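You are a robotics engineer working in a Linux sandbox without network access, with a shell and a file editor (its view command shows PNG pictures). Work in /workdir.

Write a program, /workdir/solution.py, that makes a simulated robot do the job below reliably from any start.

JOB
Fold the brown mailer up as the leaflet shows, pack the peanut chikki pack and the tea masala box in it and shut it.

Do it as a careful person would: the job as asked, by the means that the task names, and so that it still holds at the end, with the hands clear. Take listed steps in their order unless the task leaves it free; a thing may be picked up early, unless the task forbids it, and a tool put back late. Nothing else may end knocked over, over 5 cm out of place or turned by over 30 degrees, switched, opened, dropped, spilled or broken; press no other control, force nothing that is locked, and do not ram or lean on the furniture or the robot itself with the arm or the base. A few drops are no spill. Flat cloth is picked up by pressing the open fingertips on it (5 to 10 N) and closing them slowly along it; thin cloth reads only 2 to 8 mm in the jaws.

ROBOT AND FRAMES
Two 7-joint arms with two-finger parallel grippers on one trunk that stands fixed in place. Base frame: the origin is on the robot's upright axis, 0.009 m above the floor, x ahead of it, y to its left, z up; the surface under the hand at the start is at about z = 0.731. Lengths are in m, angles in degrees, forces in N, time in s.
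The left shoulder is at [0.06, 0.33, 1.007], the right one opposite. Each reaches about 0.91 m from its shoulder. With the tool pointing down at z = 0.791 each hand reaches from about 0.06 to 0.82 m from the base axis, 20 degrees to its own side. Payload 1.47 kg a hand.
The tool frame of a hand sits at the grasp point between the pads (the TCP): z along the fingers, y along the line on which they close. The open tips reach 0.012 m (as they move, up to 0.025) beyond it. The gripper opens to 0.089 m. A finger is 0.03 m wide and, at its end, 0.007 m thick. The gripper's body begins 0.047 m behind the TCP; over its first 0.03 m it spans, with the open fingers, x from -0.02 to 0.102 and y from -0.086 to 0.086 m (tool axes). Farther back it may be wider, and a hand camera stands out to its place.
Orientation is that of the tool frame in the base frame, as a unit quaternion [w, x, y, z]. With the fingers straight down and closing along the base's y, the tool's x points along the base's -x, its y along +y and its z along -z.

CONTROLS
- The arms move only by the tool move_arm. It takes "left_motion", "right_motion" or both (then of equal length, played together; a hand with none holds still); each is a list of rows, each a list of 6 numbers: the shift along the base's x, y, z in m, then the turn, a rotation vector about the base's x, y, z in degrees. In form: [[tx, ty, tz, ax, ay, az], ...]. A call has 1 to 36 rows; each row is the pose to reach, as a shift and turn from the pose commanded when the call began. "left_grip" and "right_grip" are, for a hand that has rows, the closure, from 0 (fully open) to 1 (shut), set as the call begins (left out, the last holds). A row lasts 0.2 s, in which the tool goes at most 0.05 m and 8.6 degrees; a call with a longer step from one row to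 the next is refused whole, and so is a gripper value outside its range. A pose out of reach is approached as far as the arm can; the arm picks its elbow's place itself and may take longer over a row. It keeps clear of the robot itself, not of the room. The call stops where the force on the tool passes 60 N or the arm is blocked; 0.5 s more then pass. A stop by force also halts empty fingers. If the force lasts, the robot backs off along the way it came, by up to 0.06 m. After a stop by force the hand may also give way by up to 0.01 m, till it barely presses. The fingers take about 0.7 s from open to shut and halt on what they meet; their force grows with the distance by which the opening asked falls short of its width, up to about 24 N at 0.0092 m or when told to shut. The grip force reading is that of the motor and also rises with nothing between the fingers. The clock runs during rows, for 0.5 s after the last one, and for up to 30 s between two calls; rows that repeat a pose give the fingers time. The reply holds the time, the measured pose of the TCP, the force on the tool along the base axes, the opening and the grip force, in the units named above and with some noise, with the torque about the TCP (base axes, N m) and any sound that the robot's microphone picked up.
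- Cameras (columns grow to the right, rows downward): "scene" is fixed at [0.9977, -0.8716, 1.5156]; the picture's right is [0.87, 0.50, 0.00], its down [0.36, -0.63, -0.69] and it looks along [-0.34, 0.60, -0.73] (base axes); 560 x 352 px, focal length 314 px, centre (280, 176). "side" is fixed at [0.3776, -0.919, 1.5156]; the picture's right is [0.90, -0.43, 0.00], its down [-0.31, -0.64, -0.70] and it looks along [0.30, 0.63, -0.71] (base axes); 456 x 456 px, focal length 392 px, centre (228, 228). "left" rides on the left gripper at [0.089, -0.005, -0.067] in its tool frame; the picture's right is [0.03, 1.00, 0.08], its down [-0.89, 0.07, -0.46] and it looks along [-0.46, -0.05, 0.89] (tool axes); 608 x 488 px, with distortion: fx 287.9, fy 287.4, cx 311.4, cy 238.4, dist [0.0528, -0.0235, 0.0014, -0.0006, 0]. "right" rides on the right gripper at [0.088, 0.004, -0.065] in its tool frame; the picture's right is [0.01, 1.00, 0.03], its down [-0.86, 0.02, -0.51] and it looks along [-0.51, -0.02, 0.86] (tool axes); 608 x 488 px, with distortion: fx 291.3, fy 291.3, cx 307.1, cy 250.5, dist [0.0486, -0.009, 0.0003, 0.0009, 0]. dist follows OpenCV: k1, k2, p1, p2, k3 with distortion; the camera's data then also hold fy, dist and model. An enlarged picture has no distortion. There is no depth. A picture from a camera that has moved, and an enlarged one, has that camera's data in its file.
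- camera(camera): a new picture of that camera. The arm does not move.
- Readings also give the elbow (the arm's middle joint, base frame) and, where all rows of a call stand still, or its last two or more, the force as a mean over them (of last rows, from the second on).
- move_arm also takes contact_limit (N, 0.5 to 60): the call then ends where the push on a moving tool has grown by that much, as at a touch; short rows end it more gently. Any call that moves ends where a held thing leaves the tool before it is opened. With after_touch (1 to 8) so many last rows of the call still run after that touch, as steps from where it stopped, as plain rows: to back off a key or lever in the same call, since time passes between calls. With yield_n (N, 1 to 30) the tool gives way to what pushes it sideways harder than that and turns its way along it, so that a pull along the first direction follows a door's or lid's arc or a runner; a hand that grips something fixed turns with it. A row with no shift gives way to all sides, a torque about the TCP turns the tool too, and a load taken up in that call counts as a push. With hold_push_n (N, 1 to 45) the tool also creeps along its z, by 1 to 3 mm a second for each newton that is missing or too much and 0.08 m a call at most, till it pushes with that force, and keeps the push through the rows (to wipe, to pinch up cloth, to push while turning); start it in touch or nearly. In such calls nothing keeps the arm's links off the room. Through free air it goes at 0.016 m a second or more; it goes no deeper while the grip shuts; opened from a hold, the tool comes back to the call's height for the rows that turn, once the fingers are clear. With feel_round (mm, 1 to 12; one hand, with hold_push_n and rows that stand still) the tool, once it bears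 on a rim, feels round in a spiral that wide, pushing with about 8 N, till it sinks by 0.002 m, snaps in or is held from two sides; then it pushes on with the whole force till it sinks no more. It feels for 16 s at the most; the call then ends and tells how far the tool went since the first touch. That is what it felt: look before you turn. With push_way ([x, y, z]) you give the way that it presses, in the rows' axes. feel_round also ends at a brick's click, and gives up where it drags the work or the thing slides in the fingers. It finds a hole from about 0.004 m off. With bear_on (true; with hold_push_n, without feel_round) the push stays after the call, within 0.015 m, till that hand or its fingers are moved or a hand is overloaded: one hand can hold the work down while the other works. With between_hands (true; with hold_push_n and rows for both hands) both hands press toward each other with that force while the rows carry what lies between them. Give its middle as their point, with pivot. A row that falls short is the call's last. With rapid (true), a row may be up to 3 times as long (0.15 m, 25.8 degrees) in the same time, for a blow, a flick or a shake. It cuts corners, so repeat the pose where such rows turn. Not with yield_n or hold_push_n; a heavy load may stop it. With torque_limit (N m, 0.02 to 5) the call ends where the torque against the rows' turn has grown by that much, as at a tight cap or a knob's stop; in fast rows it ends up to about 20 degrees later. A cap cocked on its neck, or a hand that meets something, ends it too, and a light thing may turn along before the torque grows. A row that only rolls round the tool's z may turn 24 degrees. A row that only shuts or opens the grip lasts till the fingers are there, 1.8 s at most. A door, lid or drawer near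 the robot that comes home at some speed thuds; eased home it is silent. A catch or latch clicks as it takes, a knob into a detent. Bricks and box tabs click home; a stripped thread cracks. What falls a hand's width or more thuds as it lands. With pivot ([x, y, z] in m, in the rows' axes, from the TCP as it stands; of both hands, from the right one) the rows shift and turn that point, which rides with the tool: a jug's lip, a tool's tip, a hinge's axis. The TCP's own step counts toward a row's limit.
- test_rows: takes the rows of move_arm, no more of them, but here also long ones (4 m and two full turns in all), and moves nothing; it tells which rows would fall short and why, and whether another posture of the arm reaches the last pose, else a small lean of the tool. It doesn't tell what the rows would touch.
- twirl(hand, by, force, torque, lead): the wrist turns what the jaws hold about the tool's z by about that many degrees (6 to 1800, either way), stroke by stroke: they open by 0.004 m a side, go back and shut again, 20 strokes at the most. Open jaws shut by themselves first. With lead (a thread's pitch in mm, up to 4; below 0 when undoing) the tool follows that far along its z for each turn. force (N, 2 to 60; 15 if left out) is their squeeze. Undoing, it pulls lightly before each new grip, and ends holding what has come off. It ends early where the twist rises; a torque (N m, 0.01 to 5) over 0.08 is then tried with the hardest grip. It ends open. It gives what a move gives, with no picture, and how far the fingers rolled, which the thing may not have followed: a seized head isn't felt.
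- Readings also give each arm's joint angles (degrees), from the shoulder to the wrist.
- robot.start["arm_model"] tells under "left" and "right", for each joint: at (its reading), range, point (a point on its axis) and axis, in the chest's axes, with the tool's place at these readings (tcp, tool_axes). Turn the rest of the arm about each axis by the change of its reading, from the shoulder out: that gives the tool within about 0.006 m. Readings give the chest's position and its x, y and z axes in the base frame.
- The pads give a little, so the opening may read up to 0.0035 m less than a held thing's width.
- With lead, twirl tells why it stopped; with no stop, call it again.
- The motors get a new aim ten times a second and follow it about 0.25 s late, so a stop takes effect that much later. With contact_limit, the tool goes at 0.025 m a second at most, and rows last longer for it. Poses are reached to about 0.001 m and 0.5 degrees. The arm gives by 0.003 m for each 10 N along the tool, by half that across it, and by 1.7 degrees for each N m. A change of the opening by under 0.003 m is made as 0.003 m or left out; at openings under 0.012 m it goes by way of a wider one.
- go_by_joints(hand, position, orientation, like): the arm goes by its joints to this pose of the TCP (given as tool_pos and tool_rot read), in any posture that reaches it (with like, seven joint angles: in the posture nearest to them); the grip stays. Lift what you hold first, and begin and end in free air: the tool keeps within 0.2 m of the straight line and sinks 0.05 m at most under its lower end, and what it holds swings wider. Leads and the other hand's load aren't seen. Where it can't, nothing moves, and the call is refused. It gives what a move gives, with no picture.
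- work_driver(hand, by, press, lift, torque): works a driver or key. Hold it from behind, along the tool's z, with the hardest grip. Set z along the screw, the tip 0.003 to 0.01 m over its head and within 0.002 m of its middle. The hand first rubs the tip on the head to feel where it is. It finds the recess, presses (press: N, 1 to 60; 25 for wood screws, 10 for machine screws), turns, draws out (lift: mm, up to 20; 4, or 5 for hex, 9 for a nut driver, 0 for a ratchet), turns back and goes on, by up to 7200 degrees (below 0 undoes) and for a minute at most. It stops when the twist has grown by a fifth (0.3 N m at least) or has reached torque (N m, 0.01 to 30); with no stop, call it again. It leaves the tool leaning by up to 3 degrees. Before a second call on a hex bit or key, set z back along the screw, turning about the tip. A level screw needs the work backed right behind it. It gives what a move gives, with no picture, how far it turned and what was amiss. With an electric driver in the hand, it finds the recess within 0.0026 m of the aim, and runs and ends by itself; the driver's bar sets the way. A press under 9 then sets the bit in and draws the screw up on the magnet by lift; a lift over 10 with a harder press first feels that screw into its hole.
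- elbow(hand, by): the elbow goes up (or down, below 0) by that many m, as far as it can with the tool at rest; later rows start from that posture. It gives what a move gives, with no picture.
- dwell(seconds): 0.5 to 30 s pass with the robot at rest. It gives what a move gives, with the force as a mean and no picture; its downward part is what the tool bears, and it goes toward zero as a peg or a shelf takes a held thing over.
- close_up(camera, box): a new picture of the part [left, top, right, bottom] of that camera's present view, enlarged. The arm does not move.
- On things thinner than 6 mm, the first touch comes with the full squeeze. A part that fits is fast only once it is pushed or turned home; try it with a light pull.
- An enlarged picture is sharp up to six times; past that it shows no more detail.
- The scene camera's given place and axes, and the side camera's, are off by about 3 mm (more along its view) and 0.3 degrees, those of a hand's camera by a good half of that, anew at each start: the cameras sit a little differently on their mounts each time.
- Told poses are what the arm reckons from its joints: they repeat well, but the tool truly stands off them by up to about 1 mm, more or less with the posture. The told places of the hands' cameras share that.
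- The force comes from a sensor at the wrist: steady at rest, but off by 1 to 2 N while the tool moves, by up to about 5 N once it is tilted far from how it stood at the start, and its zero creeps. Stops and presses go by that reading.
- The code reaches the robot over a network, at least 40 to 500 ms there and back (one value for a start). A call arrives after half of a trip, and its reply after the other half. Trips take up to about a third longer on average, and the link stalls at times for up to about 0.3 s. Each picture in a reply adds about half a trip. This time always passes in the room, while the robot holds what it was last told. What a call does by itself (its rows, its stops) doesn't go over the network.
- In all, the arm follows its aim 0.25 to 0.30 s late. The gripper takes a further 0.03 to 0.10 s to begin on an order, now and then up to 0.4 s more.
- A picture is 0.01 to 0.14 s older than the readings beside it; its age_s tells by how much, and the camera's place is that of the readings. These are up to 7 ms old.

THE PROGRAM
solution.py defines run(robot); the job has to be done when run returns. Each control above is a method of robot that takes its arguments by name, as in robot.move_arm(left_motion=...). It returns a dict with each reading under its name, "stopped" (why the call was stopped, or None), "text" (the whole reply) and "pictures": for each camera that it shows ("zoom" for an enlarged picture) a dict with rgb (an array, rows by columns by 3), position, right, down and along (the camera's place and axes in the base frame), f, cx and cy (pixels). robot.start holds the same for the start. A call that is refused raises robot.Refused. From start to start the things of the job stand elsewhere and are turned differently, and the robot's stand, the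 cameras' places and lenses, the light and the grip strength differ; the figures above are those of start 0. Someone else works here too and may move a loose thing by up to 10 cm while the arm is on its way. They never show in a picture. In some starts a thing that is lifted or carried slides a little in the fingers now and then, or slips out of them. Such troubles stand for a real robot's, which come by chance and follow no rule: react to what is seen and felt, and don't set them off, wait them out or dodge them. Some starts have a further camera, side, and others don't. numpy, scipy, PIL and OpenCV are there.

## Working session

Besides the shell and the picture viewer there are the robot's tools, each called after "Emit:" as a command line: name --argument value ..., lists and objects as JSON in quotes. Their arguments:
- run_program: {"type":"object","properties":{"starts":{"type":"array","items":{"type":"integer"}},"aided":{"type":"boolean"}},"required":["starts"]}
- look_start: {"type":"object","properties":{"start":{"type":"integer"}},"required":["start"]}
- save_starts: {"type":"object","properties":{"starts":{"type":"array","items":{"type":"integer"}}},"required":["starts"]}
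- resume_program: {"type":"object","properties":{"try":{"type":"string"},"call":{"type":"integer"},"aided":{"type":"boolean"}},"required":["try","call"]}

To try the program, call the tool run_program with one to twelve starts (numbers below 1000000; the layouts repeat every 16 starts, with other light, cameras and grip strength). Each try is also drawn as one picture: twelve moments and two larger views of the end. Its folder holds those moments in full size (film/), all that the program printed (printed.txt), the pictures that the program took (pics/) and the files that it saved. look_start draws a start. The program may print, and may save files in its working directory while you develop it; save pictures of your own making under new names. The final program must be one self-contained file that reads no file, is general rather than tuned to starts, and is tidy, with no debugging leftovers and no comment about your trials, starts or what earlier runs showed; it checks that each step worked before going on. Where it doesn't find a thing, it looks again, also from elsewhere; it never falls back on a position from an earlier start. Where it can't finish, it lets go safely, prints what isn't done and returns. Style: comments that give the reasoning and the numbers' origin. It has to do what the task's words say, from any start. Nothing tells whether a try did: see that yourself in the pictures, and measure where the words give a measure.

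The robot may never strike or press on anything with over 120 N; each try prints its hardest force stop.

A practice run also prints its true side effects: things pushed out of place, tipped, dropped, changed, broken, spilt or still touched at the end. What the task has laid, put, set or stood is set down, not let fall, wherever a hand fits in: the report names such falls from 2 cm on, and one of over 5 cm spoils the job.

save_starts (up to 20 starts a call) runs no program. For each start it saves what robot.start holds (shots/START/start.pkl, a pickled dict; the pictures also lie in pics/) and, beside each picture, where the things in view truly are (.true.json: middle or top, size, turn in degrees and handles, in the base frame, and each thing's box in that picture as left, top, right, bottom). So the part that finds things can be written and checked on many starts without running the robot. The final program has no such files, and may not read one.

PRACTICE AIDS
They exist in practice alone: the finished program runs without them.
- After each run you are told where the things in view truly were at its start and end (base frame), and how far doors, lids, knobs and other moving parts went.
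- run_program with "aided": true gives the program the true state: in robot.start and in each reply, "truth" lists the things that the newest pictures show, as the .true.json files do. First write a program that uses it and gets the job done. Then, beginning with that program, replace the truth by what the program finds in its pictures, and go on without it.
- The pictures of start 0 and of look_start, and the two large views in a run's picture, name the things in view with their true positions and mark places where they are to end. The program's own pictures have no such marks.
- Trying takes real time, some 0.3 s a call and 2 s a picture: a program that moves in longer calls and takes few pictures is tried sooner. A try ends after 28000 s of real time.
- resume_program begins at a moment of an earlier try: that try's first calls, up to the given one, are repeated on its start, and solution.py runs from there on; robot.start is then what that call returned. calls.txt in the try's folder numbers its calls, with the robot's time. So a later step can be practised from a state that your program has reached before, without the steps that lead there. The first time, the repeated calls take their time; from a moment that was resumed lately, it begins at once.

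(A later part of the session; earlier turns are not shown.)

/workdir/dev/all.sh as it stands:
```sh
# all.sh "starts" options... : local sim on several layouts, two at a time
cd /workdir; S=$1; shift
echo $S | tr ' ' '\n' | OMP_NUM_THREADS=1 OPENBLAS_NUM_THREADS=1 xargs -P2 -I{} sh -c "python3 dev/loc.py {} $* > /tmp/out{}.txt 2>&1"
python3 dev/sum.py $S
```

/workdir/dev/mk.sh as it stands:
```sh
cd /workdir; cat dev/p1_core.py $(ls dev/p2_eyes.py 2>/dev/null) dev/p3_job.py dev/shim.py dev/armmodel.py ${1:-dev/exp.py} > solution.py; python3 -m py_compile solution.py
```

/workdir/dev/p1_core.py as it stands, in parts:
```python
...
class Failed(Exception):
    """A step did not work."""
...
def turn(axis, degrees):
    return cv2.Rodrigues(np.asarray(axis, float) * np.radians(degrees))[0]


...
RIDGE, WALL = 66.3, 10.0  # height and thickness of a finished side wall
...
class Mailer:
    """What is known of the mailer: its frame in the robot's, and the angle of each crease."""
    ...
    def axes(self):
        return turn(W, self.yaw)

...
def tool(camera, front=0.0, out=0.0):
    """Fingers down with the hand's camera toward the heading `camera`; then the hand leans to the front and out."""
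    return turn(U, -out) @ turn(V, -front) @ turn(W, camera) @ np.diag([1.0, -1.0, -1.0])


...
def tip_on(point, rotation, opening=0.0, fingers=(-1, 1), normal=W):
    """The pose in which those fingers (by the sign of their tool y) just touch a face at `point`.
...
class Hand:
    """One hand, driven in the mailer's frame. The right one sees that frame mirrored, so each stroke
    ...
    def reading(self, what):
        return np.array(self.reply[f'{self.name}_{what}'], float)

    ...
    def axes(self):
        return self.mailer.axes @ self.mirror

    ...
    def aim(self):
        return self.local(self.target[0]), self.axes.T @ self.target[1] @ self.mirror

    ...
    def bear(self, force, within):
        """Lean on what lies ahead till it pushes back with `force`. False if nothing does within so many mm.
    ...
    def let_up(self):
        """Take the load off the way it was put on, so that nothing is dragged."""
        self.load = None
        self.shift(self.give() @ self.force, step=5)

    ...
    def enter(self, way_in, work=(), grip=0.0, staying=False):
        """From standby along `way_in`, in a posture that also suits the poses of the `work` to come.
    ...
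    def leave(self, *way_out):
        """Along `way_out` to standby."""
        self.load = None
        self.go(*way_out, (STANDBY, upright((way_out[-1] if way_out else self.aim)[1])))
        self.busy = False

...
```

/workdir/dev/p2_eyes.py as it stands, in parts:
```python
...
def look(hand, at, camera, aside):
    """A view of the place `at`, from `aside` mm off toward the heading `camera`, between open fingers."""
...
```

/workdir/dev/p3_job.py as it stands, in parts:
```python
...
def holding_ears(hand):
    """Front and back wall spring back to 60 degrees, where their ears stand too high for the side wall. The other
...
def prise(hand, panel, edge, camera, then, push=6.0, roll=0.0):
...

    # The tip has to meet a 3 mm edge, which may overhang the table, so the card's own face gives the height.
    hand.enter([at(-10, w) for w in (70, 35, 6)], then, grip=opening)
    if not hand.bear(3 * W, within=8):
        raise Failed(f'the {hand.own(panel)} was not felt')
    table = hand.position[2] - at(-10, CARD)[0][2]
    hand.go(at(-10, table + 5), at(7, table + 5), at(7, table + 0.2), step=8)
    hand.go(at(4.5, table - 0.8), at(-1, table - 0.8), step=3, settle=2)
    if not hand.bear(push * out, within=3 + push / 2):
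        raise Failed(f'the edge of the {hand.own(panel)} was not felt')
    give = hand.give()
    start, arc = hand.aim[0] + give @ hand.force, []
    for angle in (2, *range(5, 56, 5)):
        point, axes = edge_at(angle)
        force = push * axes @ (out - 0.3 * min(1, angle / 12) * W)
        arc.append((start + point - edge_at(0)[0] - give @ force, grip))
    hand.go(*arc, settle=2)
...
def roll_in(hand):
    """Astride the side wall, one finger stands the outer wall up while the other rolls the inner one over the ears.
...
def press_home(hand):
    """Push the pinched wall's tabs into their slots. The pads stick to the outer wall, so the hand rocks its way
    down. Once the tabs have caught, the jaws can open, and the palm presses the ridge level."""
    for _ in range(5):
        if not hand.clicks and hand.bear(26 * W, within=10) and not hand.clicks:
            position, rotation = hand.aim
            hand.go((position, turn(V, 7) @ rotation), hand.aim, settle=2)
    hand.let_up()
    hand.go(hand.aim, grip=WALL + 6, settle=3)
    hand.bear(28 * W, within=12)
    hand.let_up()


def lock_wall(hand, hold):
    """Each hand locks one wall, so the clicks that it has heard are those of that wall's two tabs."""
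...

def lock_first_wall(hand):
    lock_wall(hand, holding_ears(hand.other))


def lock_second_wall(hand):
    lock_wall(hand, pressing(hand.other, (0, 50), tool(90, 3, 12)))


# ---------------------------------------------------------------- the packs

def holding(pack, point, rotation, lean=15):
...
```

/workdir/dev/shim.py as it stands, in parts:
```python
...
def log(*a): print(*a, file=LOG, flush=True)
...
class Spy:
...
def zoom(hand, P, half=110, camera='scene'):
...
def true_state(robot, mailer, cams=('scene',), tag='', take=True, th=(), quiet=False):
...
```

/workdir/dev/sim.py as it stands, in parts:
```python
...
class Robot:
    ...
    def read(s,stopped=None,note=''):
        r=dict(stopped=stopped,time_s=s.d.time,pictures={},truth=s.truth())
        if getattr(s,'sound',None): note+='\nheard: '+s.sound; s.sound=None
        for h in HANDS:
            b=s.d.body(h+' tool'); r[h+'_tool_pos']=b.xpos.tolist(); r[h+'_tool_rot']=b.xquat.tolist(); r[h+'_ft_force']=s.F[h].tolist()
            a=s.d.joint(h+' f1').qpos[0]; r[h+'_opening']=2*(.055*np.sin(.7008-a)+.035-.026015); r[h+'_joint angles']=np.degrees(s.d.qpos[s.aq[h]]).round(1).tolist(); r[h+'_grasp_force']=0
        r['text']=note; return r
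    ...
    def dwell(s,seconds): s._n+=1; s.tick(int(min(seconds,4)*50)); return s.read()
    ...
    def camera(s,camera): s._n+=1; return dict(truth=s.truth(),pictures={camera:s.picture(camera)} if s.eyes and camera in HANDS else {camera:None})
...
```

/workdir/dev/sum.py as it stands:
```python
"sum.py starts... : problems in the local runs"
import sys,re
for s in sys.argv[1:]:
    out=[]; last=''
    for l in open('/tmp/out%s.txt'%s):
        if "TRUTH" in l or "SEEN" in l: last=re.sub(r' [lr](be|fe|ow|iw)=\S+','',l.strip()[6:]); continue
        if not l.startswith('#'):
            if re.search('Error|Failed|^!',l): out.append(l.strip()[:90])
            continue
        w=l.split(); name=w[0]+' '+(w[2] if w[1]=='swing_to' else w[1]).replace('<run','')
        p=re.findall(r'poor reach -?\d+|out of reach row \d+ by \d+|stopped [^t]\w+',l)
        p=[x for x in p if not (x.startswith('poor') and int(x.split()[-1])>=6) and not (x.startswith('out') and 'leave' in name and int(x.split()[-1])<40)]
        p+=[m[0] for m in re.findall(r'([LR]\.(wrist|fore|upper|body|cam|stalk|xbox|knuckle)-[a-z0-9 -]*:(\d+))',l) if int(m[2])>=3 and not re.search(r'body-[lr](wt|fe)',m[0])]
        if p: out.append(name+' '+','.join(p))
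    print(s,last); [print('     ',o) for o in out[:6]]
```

```bash
cd /workdir; cat > dev/exp6.py <<'E'
def run(robot):
    global DIGITS; DIGITS = 1
    robot = Spy(robot); robot.verbose = 1
    mailer = Mailer(); hands = Hand(robot, mailer, 'left'), Hand(robot, mailer, 'right'); hands[0].other, hands[1].other = hands[::-1]
    mailer.origin[2] = 0; true_state(robot, mailer, ('scene', 'left', 'right'))
    mailer.folds.update({'back wall': 59, 'front wall': 63}); mailer.origin[:], mailer.yaw = (575.3, .4, 737.2), 4.8
    hand = hands[0]
    def T(*a):
        for c in ('scene', 'left', 'right'):
            rep = robot.camera(camera=c); hand.clicks += rep['text'].count('click'); th.update({t['name'].replace('brown mailer ', ''): t for t in rep['truth']})
        true_state(robot, mailer, (), take=False, th=th); th.clear()
    th = {}
    def S(h, *a): look(h, mailer.origin + 20 * U, 115, 160); T()
    globals()['see_mailer'] = S
    _go = Hand.go
    def go(h, *a, **k):
        r = _go(h, *a, **k); by = sys._getframe(1).f_code.co_name
        if by == 'press_home': log('     torque', by, h.axes.T @ h.reading('wrist_torque'), h.position, h.clicks)
        if by in ('press_home', 'pinch') or by == 'holding_ears' and h.opening < 40 or by == 'roll_in' and h.opening < 24: T()
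        if by == 'pinch': zoom(hand, (0, 0, 40), 130)
        return r
    Hand.go = go
    with holding_ears(hand.other): roll_in(hand)
    T()
E
sh dev/mk.sh dev/exp6.py
```

```text
(no output)
```

Emit:
resume_program --try "065_start155" --call 365 --aided true

```text
start 155: the program ran to its end; ended at 914 s after 102 calls; force stops 0; side effects: none; picture: runs/066_start155/film.png
truly, at the start (base frame, m): brown mailer middle [0.581, -0.009, 0.739], turned -106.0 degrees; peanut chikki pack middle [0.739, -0.256, 0.747], turned -125.0 degrees; brown mailer inside top [0.585, -0.01, 0.74], turned -106.0 degrees; tea masala box middle [0.622, 0.304, 0.747], turned -99.0 degrees; brown mailer left front ear middle [0.533, 0.124, 0.739], turned to -0.0 degrees (shut 90.0, open 0.0); brown mailer left inner wall middle [0.636, 0.177, 0.739], turned to 0.0 degrees (shut 90.0, open 0.0); brown mailer left wall top middle [0.626, 0.144, 0.739], turned to 0.0 degrees (shut 90.0, open 0.0); brown mailer left outer wall middle [0.617, 0.111, 0.739], turned to -0.0 degrees (shut 90.0, open 0.0); brown mailer front wall middle [0.5, 0.015, 0.739], turned to -0.0 degrees (shut 90.0, open 0.0); steel tumbler middle [0.571, 0.508, 0.79], turned 6.0 degrees; brown mailer left back ear middle [0.694, 0.076, 0.739], turned to 0.0 degrees (shut 90.0, open 0.0); brown mailer right front ear middle [0.469, -0.095, 0.739], turned to -0.0 degrees (shut 90.0, open 0.0); cleaner bottle middle [0.724, 0.509, 0.863], turned -8.0 degrees; brown mailer back wall middle [0.664, -0.033, 0.739], turned to -0.0 degrees (shut 90.0, open 0.0)
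truly, at the end (base frame, m): brown mailer middle [0.575, 0.0, 0.739], turned -86.0 degrees; peanut chikki pack middle [0.662, -0.316, 0.747], turned -125.0 degrees; brown mailer inside top [0.579, 0.001, 0.74], turned -86.0 degrees; tea masala box middle [0.669, 0.288, 0.747], turned -99.0 degrees; brown mailer right lid wing middle [0.639, -0.1, 0.854], turned to 1.8 degrees (shut 90.0, open 0.0); brown mailer left lid wing middle [0.623, 0.11, 0.854], turned to 0.3 degrees (shut 90.0, open 0.0); brown mailer right inner wall middle [0.59, -0.193, 0.739], turned to -0.0 degrees (shut 90.0, open 0.0); brown mailer left wall top middle [0.568, 0.09, 0.801], turned to 92.4 degrees (shut 90.0, open 0.0); brown mailer right front ear middle [0.551, -0.092, 0.77], turned to 89.8 degrees (shut 90.0, open 0.0); brown mailer left front ear middle [0.537, 0.088, 0.77], turned to 89.5 degrees (shut 90.0, open 0.0); brown mailer right wall top middle [0.587, -0.159, 0.739], turned to -0.0 degrees (shut 90.0, open 0.0); brown mailer left outer wall middle [0.568, 0.094, 0.77], turned to 89.6 degrees (shut 90.0, open 0.0); brown mailer left inner wall middle [0.568, 0.087, 0.77], turned to 86.9 degrees (shut 90.0, open 0.0); brown mailer right outer wall middle [0.585, -0.124, 0.739], turned to 0.1 degrees (shut 90.0, open 0.0); brown mailer right back ear middle [0.613, -0.087, 0.769], turned to 89.8 degrees (shut 90.0, open 0.0); brown mailer left back ear middle [0.599, 0.093, 0.769], turned to 89.5 degrees (shut 90.0, open 0.0)
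truly, parts that move: brown mailer left front ear turns from 90 (shut) to 0 (open) degrees: -0 at the start, -0 to 162.6 on the way, 89.5 at the end; brown mailer left inner wall turns from 90 (shut) to 0 (open) degrees: 0 at the start, 0 to 110.6 on the way, 86.9 at the end; brown mailer left wall top turns from 90 (shut) to 0 (open) degrees: 0 at the start, 0 to 92.7 on the way, 92.4 at the end; brown mailer left outer wall turns from 90 (shut) to 0 (open) degrees: -0 at the start, -0 to 101.2 on the way, 89.6 at the end; brown mailer front wall turns from 90 (shut) to 0 (open) degrees: -0 at the start, -0 to 127.8 on the way, 87.5 at the end; brown mailer left back ear turns from 90 (shut) to 0 (open) degrees: 0 at the start, 0 to 157.9 on the way, 89.5 at the end; brown mailer right front ear turns from 90 (shut) to 0 (open) degrees: -0 at the start, -0 to 156.3 on the way, 89.8 at the end; brown mailer back wall turns from 90 (shut) to 0 (open) degrees: -0 at the start, -0 to 130.8 on the way, 89.1 at the end
```

```bash
cd /workdir; grep -v "look\|leave\|enter " runs/066_start155/log.txt | cut -c1-120 | sed -n '1p;5,70p'; ls runs/066_start155/pics | grep png | head -16 | tr '\n' ' '
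```

```text
  TRUTH  #4 liw=19.3 low=55.6 lwt=27.1 | [575.    1.4 737.3] 4.9
#11  go<holding_ears l [ 0.9 83.8 82.6] F [-0.5  0.2  4.1] o48.8  
#12  go<holding_ears l [ 1.1 83.6 81.3] F [-0.7 -0.1  4.4] o35.6  
  TRUTH  #15 bw=81.8 fw=77.0 liw=19.3 low=55.6 lwt=27.1 | [574.9   1.4 737.2] 4.8
#16  go<holding_ears l [ 1.3 83.3 79.5] F [-1.4  0.3  7. ] o25.2  
  TRUTH  #19 bw=85.4 fw=80.1 liw=19.3 low=55.6 lwt=27.1 l=-3.2 | [574.9   1.4 737.2] 4.8
#25 BEAR holding_ears r [-7.4 90.7 35.1] [0. 0. 3.] F [ 1.7 -1.2  2.2] True o24.1 
#26  go<pinch r [-7.8 90.4 35. ] F [ 0.4 -1.3  2.5] o3.2  
  TRUTH  #29 fw=80.2 liw=19.3 low=55.5 lwt=27.1 | [575.    0.6 737.2] 4.5
#32 BEAR holding_ears r [-7.7 90.9 34.4] [ 0.  0. 30.] F [ 0.5  0.5 29.9] True o2.9 
  TRUTH  #38 bw=86.4 fw=80.7 rlw=1.8 | [575.2  -0.4 737.2] 4.6
#42  go<roll_in l [ -1.1 104.6  76.9] F [0.  1.3 0.6] o50.1  
#43  go<roll_in l [-1.6 82.9 54.8] F [ 0.2  2.2 -1.5] o50.8  
#44  go<roll_in l [-1.2 80.  54.2] F [ 0.3  2.6 -1.5] o47.2  
#45  go<roll_in l [-1.5 77.5 52.1] F [-0.   3.2 -0.6] o42.8  
#46  go<roll_in l [-1.5 76.7 50.3] F [-0.1  3.9  1.4] o38.0  
  NOTE #47 'stopped in row 1 (left hand): the held thing left the tool; ['stopped in row 1 (left hand): the held thing l
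#48  go r [-8.3 91.7 33.5] F [-0.5 -1.4 27.2] o2.9 ['NOTE gap 93'] 
#49  go<roll_in l [-2.3 76.9 46. ] F [ 1.   0.9 -0.8] o32.0 ['NOTE gap 92'] 
  NOTE #50 'stopped in row 1 (left hand): the held thing left the tool; ['stopped in row 1 (left hand): the held thing l
#51  go r [-8.8 92.4 33. ] F [-0.1 -1.5 28.4] o2.9 ['NOTE gap 95'] 
#52  go<roll_in l [-2.2 79.4 40.8] F [-0.2 -0.4 -1.4] o26.4 ['NOTE gap 94'] 
#53  go<roll_in l [-1.9 81.2 40.5] F [-0.4  0.2 -0.6] o20.8 ['NOTE gap 98'] 
  TRUTH  #56 bw=88.2 fw=82.4 liw=94.2 low=90.4 lwt=75.0 | [574.1  -2.  737.2] 4.3
#57  go<roll_in l [-3.1 88.2 42.8] F [-0.8 -2.8 -5.3] o9.6 ['NOTE gap 110'] 
  TRUTH  #60 bw=88.2 fw=82.6 liw=110.6 low=90.0 lwt=69.4 | [573.9  -1.4 737.2] 4.9
#62 BEAR press_home l [-3.3 89.  39.1] [ 0.  0. 26.] F [-2.1  0.5 24.6] True o9.6 
#63  go<press_home l [-3.3 89.1 37.4] F [ 2.  -1.3 21.5] o9.6  
     torque press_home [0.5 0.4 0.5] [-3.3 89.1 37.4] 0
  TRUTH  #66 bw=88.1 fw=82.7 liw=100.2 low=89.7 lwt=80.2 | [573.   -0.9 737.2] 5.1
#67 BEAR press_home l [-4.1 89.2 37.1] [ 0.  0. 26.] F [-2.8  0.  29. ] True o9.6 
#68  go<press_home l [-4.2 89.  36.4] F [ 5.6 -2.8 18.9] o9.6  
     torque press_home [0.6 0.1 0.6] [-4.2 89.  36.4] 0
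  TRUTH  #71 bw=88.4 fw=83.3 liw=97.7 low=89.6 lwt=82.7 | [572.1  -1.1 737.2] 5.2
#72 BEAR press_home l [-4.1 89.  36.1] [ 0.  0. 26.] F [-2.7 -1.1 27. ] True o9.6 
#73  go<press_home l [-2.7 88.5 36. ] F [-1.8 -5.4 25.3] o9.6  
     torque press_home [ 0.5  2.2 -0.4] [-2.7 88.5 36. ] 0
  TRUTH  #76 bw=88.8 fw=83.9 liw=94.3 low=89.6 lwt=86.2 | [572.8  -1.4 737.2] 5.0
#76 BEAR press_home l [-2.7 88.5 36. ] [ 0.  0. 26.] F [-1.8 -5.4 25.3] True o9.6 
#77  go<press_home l [-4.  89.6 35.7] F [-0.9 -5.5 28.5] o9.6  
     torque press_home [0.7 2.2 0.5] [-4.  89.6 35.7] 0
  TRUTH  #80 bw=88.7 fw=84.0 liw=93.3 low=89.6 lwt=87.1 | [572.2  -0.3 737.2] 5.5
#80 BEAR press_home l [-4.  89.6 35.7] [ 0.  0. 26.] F [-0.9 -5.5 28.5] True o9.6 
#81  go<press_home l [-4.3 89.7 35.7] F [ 2.2 -7.6 19.6] o10.0  
     torque press_home [ 0.6  1.2 -0.7] [-4.3 89.7 35.7] 0
  TRUTH  #84 bw=88.8 fw=84.2 liw=92.2 low=89.5 lwt=88.3 | [571.8  -0.1 737.2] 5.6
#86  go<press_home l [-3.  88.4 36.4] F [0.1 0.4 0.2] o16.4 ['NOTE gap 112'] 
     torque press_home [ 0.2 -0.2  0.1] [-3.  88.4 36.4] 0
  TRUTH  #89 bw=89.3 fw=84.8 liw=91.7 low=90.1 lwt=88.4 | [572.6  -1.7 737.2] 5.1
#91 BEAR press_home l [-2.  86.5 35.6] [ 0.  0. 28.] F [-1.   1.8 29.8] True o16.4 
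#93  go<roll_in l [ 0.6 85.1 37.2] F [-2.2  0.4 -0.2] o24.4  
#96  go<holding_ears r [-7.  90.4 35.9] F [-0.1  0.1 -0.5] o24.1  
  TRUTH  #99 bw=89.1 fw=87.5 liw=86.9 lwt=92.4 rlw=1.8 | [574.9   0.4 737.2] 4.5
  TRUTH  #103 liw=86.9 low=89.6 lwt=92.4 rlw=1.8 | [575.    0.5 737.2] 4.4
417_zoom.png 418_scene.png 419_left.png 420_right.png 429_scene.png 430_left.png 431_right.png 433_scene.png 434_left.png 435_right.png 443_scene.png 444_left.png 445_right.png 446_zoom.png 451_left.png 452_scene.png 
```

```bash
cd /workdir; sed -n 420,430p runs/066_start155/calls.txt; cat > dev/exp8.py <<'E'
def run(robot):
    global DIGITS; DIGITS = 1
    robot = Spy(robot); robot.verbose = 0
    mailer = Mailer(); hands = Hand(robot, mailer, 'left'), Hand(robot, mailer, 'right'); hands[0].other, hands[1].other = hands[::-1]
    mailer.origin[:], mailer.yaw = (575.3, .4, 737.2), 4.8
    hand = hands[0]; hand.zero = hand.reading('ft_force') - hand.axes @ (-2.1, .5, 24.6)
    def H(tag, r): log(tag, r.get('time_s'), [l for l in r['text'].split('\n') if 'heard' in l or 'click' in l], [k for k in r if not k.startswith(('left', 'right'))])
    def T():
        rep = robot.camera(camera='scene'); H('camera', rep)
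        true_state(robot, mailer, (), take=False, th={t['name'].replace('brown mailer ', ''): t for t in rep['truth']})
    H('start', robot.start); T()
    for k in range(3):
        position, rotation = hand.aim
        hand.go((position, turn(V, 7) @ rotation), hand.aim, settle=2); H('rock', hand.reply)
        time.sleep(3); H('dwell', robot.dwell(seconds=.5)); T()
        hand.bear(26 * W, within=10); H('bear', hand.reply)
E
sh dev/mk.sh dev/exp8.py
```

```text
420 871.1 s camera
421 875.0 s move_arm
422 875.2 s camera
423 875.4 s camera
424 875.7 s camera
425 877.8 s move_arm
426 879.3 s move_arm
427 880.8 s move_arm
428 880.9 s camera
429 881.2 s camera
430 881.4 s camera
```

Emit:
resume_program --try "066_start155" --call 426 --aided true

```text
start 155: the program ran to its end; ended at 900 s after 12 calls; force stops 0; side effects: parcel is still touched; parcel right front ear is still touched; parcel right back ear is still touched; parcel right side is still touched; parcel left side is still touched; parcel left roll is still touched; picture: runs/067_start155/film.png
truly, at the start (base frame, m): brown mailer middle [0.581, -0.009, 0.739], turned -106.0 degrees; peanut chikki pack middle [0.739, -0.256, 0.747], turned -125.0 degrees; brown mailer inside top [0.585, -0.01, 0.74], turned -106.0 degrees; tea masala box middle [0.622, 0.304, 0.747], turned -99.0 degrees; brown mailer left front ear middle [0.533, 0.124, 0.739], turned to -0.0 degrees (shut 90.0, open 0.0); brown mailer left inner wall middle [0.636, 0.177, 0.739], turned to 0.0 degrees (shut 90.0, open 0.0); brown mailer left wall top middle [0.626, 0.144, 0.739], turned to 0.0 degrees (shut 90.0, open 0.0); brown mailer left outer wall middle [0.617, 0.111, 0.739], turned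 to -0.0 degrees (shut 90.0, open 0.0); brown mailer front wall middle [0.5, 0.015, 0.739], turned to -0.0 degrees (shut 90.0, open 0.0); steel tumbler middle [0.571, 0.508, 0.79], turned 6.0 degrees; brown mailer left back ear middle [0.694, 0.076, 0.739], turned to 0.0 degrees (shut 90.0, open 0.0); brown mailer right front ear middle [0.469, -0.095, 0.739], turned to -0.0 degrees (shut 90.0, open 0.0); cleaner bottle middle [0.724, 0.509, 0.863], turned -8.0 degrees; brown mailer back wall middle [0.664, -0.033, 0.739], turned to -0.0 degrees (shut 90.0, open 0.0)
truly, at the end (base frame, m): brown mailer middle [0.573, -0.002, 0.74], turned -85.0 degrees; peanut chikki pack middle [0.662, -0.316, 0.747], turned -125.0 degrees; brown mailer inside top [0.577, -0.002, 0.741], turned -85.0 degrees; tea masala box middle [0.669, 0.288, 0.747], turned -99.0 degrees; brown mailer left inner wall middle [0.565, 0.085, 0.772], turned to 90.6 degrees (shut 90.0, open 0.0); brown mailer left outer wall middle [0.564, 0.091, 0.771], turned to 89.6 degrees (shut 90.0, open 0.0); brown mailer right front ear middle [0.547, -0.094, 0.771], turned to 89.8 degrees (shut 90.0, open 0.0); brown mailer left wall top middle [0.564, 0.088, 0.803], turned to 89.8 degrees (shut 90.0, open 0.0); brown mailer left back ear middle [0.595, 0.09, 0.77], turned to 89.5 degrees (shut 90.0, open 0.0); brown mailer left front ear middle [0.532, 0.085, 0.771], turned to 89.4 degrees (shut 90.0, open 0.0); brown mailer right back ear middle [0.61, -0.089, 0.77], turned to 89.8 degrees (shut 90.0, open 0.0); brown mailer right outer wall middle [0.583, -0.126, 0.74], turned to 0.3 degrees (shut 90.0, open 0.0); brown mailer right wall top middle [0.586, -0.161, 0.74], turned to -0.0 degrees (shut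 90.0, open 0.0); brown mailer left lid wing middle [0.618, 0.108, 0.856], turned to 0.3 degrees (shut 90.0, open 0.0); brown mailer front wall middle [0.516, -0.007, 0.77], turned to 84.9 degrees (shut 90.0, open 0.0); brown mailer back wall middle [0.626, 0.003, 0.772], turned to 89.3 degrees (shut 90.0, open 0.0)
truly, parts that move: brown mailer left front ear turns from 90 (shut) to 0 (open) degrees: -0 at the start, -0 to 95.4 on the way, 89.4 at the end; brown mailer left inner wall turns from 90 (shut) to 0 (open) degrees: 0 at the start, 0 to 110.6 on the way, 90.6 at the end; brown mailer left wall top turns from 90 (shut) to 0 (open) degrees: 0 at the start, 0 to 89.8 on the way, 89.8 at the end; brown mailer left outer wall turns from 90 (shut) to 0 (open) degrees: -0 at the start, -0 to 90.4 on the way, 89.6 at the end; brown mailer front wall turns from 90 (shut) to 0 (open) degrees: -0 at the start, -0 to 84.9 on the way, 84.9 at the end; brown mailer left back ear turns from 90 (shut) to 0 (open) degrees: 0 at the start, 0 to 92.8 on the way, 89.5 at the end; brown mailer right front ear turns from 90 (shut) to 0 (open) degrees: -0 at the start, -0 to 90.4 on the way, 89.8 at the end; brown mailer back wall turns from 90 (shut) to 0 (open) degrees: -0 at the start, -0 to 89.3 on the way, 89.3 at the end
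```

```bash
cd /workdir; cut -c1-170 runs/067_start155/log.txt
```

```text
start 879.3 [] ['stopped', 'text', 'time_s', 'chest position', 'chest axes', 'truth', 'pictures', 'arm_model']
camera None [] ['stopped', 'text', 'taken', 'truth', 'pictures']
  TRUTH  #2 bw=88.1 fw=82.6 liw=107.4 low=89.9 lwt=72.8 | [573.9  -0.9 737.2] 4.9
#3  run<<module> l [-3.5 89.1 37.3] F [ 7.  -1.8 18.3] o9.6 ['NOTE gap 112'] 
rock 881.0 [] ['stopped', 'text', 'time_s', 'chest position', 'chest axes', 'truth', 'pictures']
dwell 885.2 ['heard: click, click'] ['stopped', 'text', 'time_s', 'chest position', 'chest axes', 'heard', 'truth', 'pictures']
camera None [] ['stopped', 'text', 'taken', 'truth', 'pictures']
  TRUTH  #5 bw=88.4 fw=83.3 liw=97.9 low=89.7 lwt=82.5 | [571.9  -1.  737.2] 5.3
bear 886.7 [] ['stopped', 'text', 'time_s', 'chest position', 'chest axes', 'truth', 'pictures']
rock 888.2 [] ['stopped', 'text', 'time_s', 'chest position', 'chest axes', 'truth', 'pictures']
dwell 892.4 [] ['stopped', 'text', 'time_s', 'chest position', 'chest axes', 'truth', 'pictures']
camera None [] ['stopped', 'text', 'taken', 'truth', 'pictures']
  TRUTH  #9 bw=88.7 fw=84.0 liw=94.2 low=89.6 lwt=86.3 | [572.8  -1.2 737.2] 5.0
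bear 894.1 [] ['stopped', 'text', 'time_s', 'chest position', 'chest axes', 'truth', 'pictures']
rock 895.5 [] ['stopped', 'text', 'time_s', 'chest position', 'chest axes', 'truth', 'pictures']
dwell 899.7 [] ['stopped', 'text', 'time_s', 'chest position', 'chest axes', 'truth', 'pictures']
camera None [] ['stopped', 'text', 'taken', 'truth', 'pictures']
  TRUTH  #13 bw=89.3 fw=84.9 liw=90.7 low=89.6 lwt=89.8 | [572.6  -1.8 737.2] 5.0
bear 895.5 [] ['stopped', 'text', 'time_s', 'chest position', 'chest axes', 'truth', 'pictures']
```

```bash
cd /workdir; python3 - <<'E'
p='dev/p3_job.py'; s=open(p).read()
s=s.replace('''        if not hand.clicks and hand.bear(26 * W, within=10) and not hand.clicks:
            position, rotation = hand.aim
            hand.go((position, turn(V, 7) @ rotation), hand.aim, settle=2)
''','''        if not hand.bear(26 * W, within=10) or hand.clicks or hand.position[2] < 38.5:  # a level ridge stops it at 37
            break
        hand.go((hand.aim[0], turn(V, 7) @ hand.aim[1]), hand.aim, settle=2)
''')
s=s.replace('''def lock_first_wall(hand):
    lock_wall(hand, holding_ears(hand.other))
''','''def lock_first_wall(hand):
    """Held ears can keep the ridge up a little, so it is pressed once more when they are free."""
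    lock_wall(hand, holding_ears(hand.other))
    way_in = [tip_on((u, 88, RIDGE + w), tool(90, 10)) for u, w in ((-40, 80), (-8, 25), (-8, 5))]
    hand.enter(way_in)
    if not (hand.bear(3 * W, within=10) and hand.bear(25 * W, within=6)):
        raise Failed('the ridge was not felt')
    hand.let_up()
    hand.leave(*way_in[::-1])
''')
s=s.replace("within=3 + push / 2","within=3 + 0.75 * push")
open(p,'w').write(s)
E
grep -n "BEAR press_home" runs/06[15]*/log.txt | grep False | head
sh dev/mk.sh; timeout 560 sh dev/all.sh "11 15 2 7" q=1 2>&1 | cut -c1-200 | head -40
```

```text
11 497 bw=89 fw=89 llw=87 lwt=85 l=91 rlw=87 rwt=85 tf=88 | [580.2  -1.5 737. ] -0.9
      #3 look out of reach row 9 by 3
15 482 bw=90 fw=89 llw=87 lwt=85 l=90 rlw=87 rwt=85 tf=88 | [604.3  32.2 749. ] -15.0
2 493 bw=90 fw=89 llw=87 lwt=85 l=91 rlw=87 rwt=85 tf=88 | [573.2 112.2 750. ] -5.3
7 495 bw=89 fw=89 llw=88 lwt=85 l=91 rlw=87 rwt=85 tf=88 | [603.5 -62.7 745. ] -6.2
```

```bash
cd /workdir; awk 'length>120{print FILENAME": "FNR": "length}' dev/p1_core.py dev/p2_eyes.py dev/p3_job.py
```

```text
dev/p3_job.py: 242: 124
dev/p3_job.py: 481: 121
```

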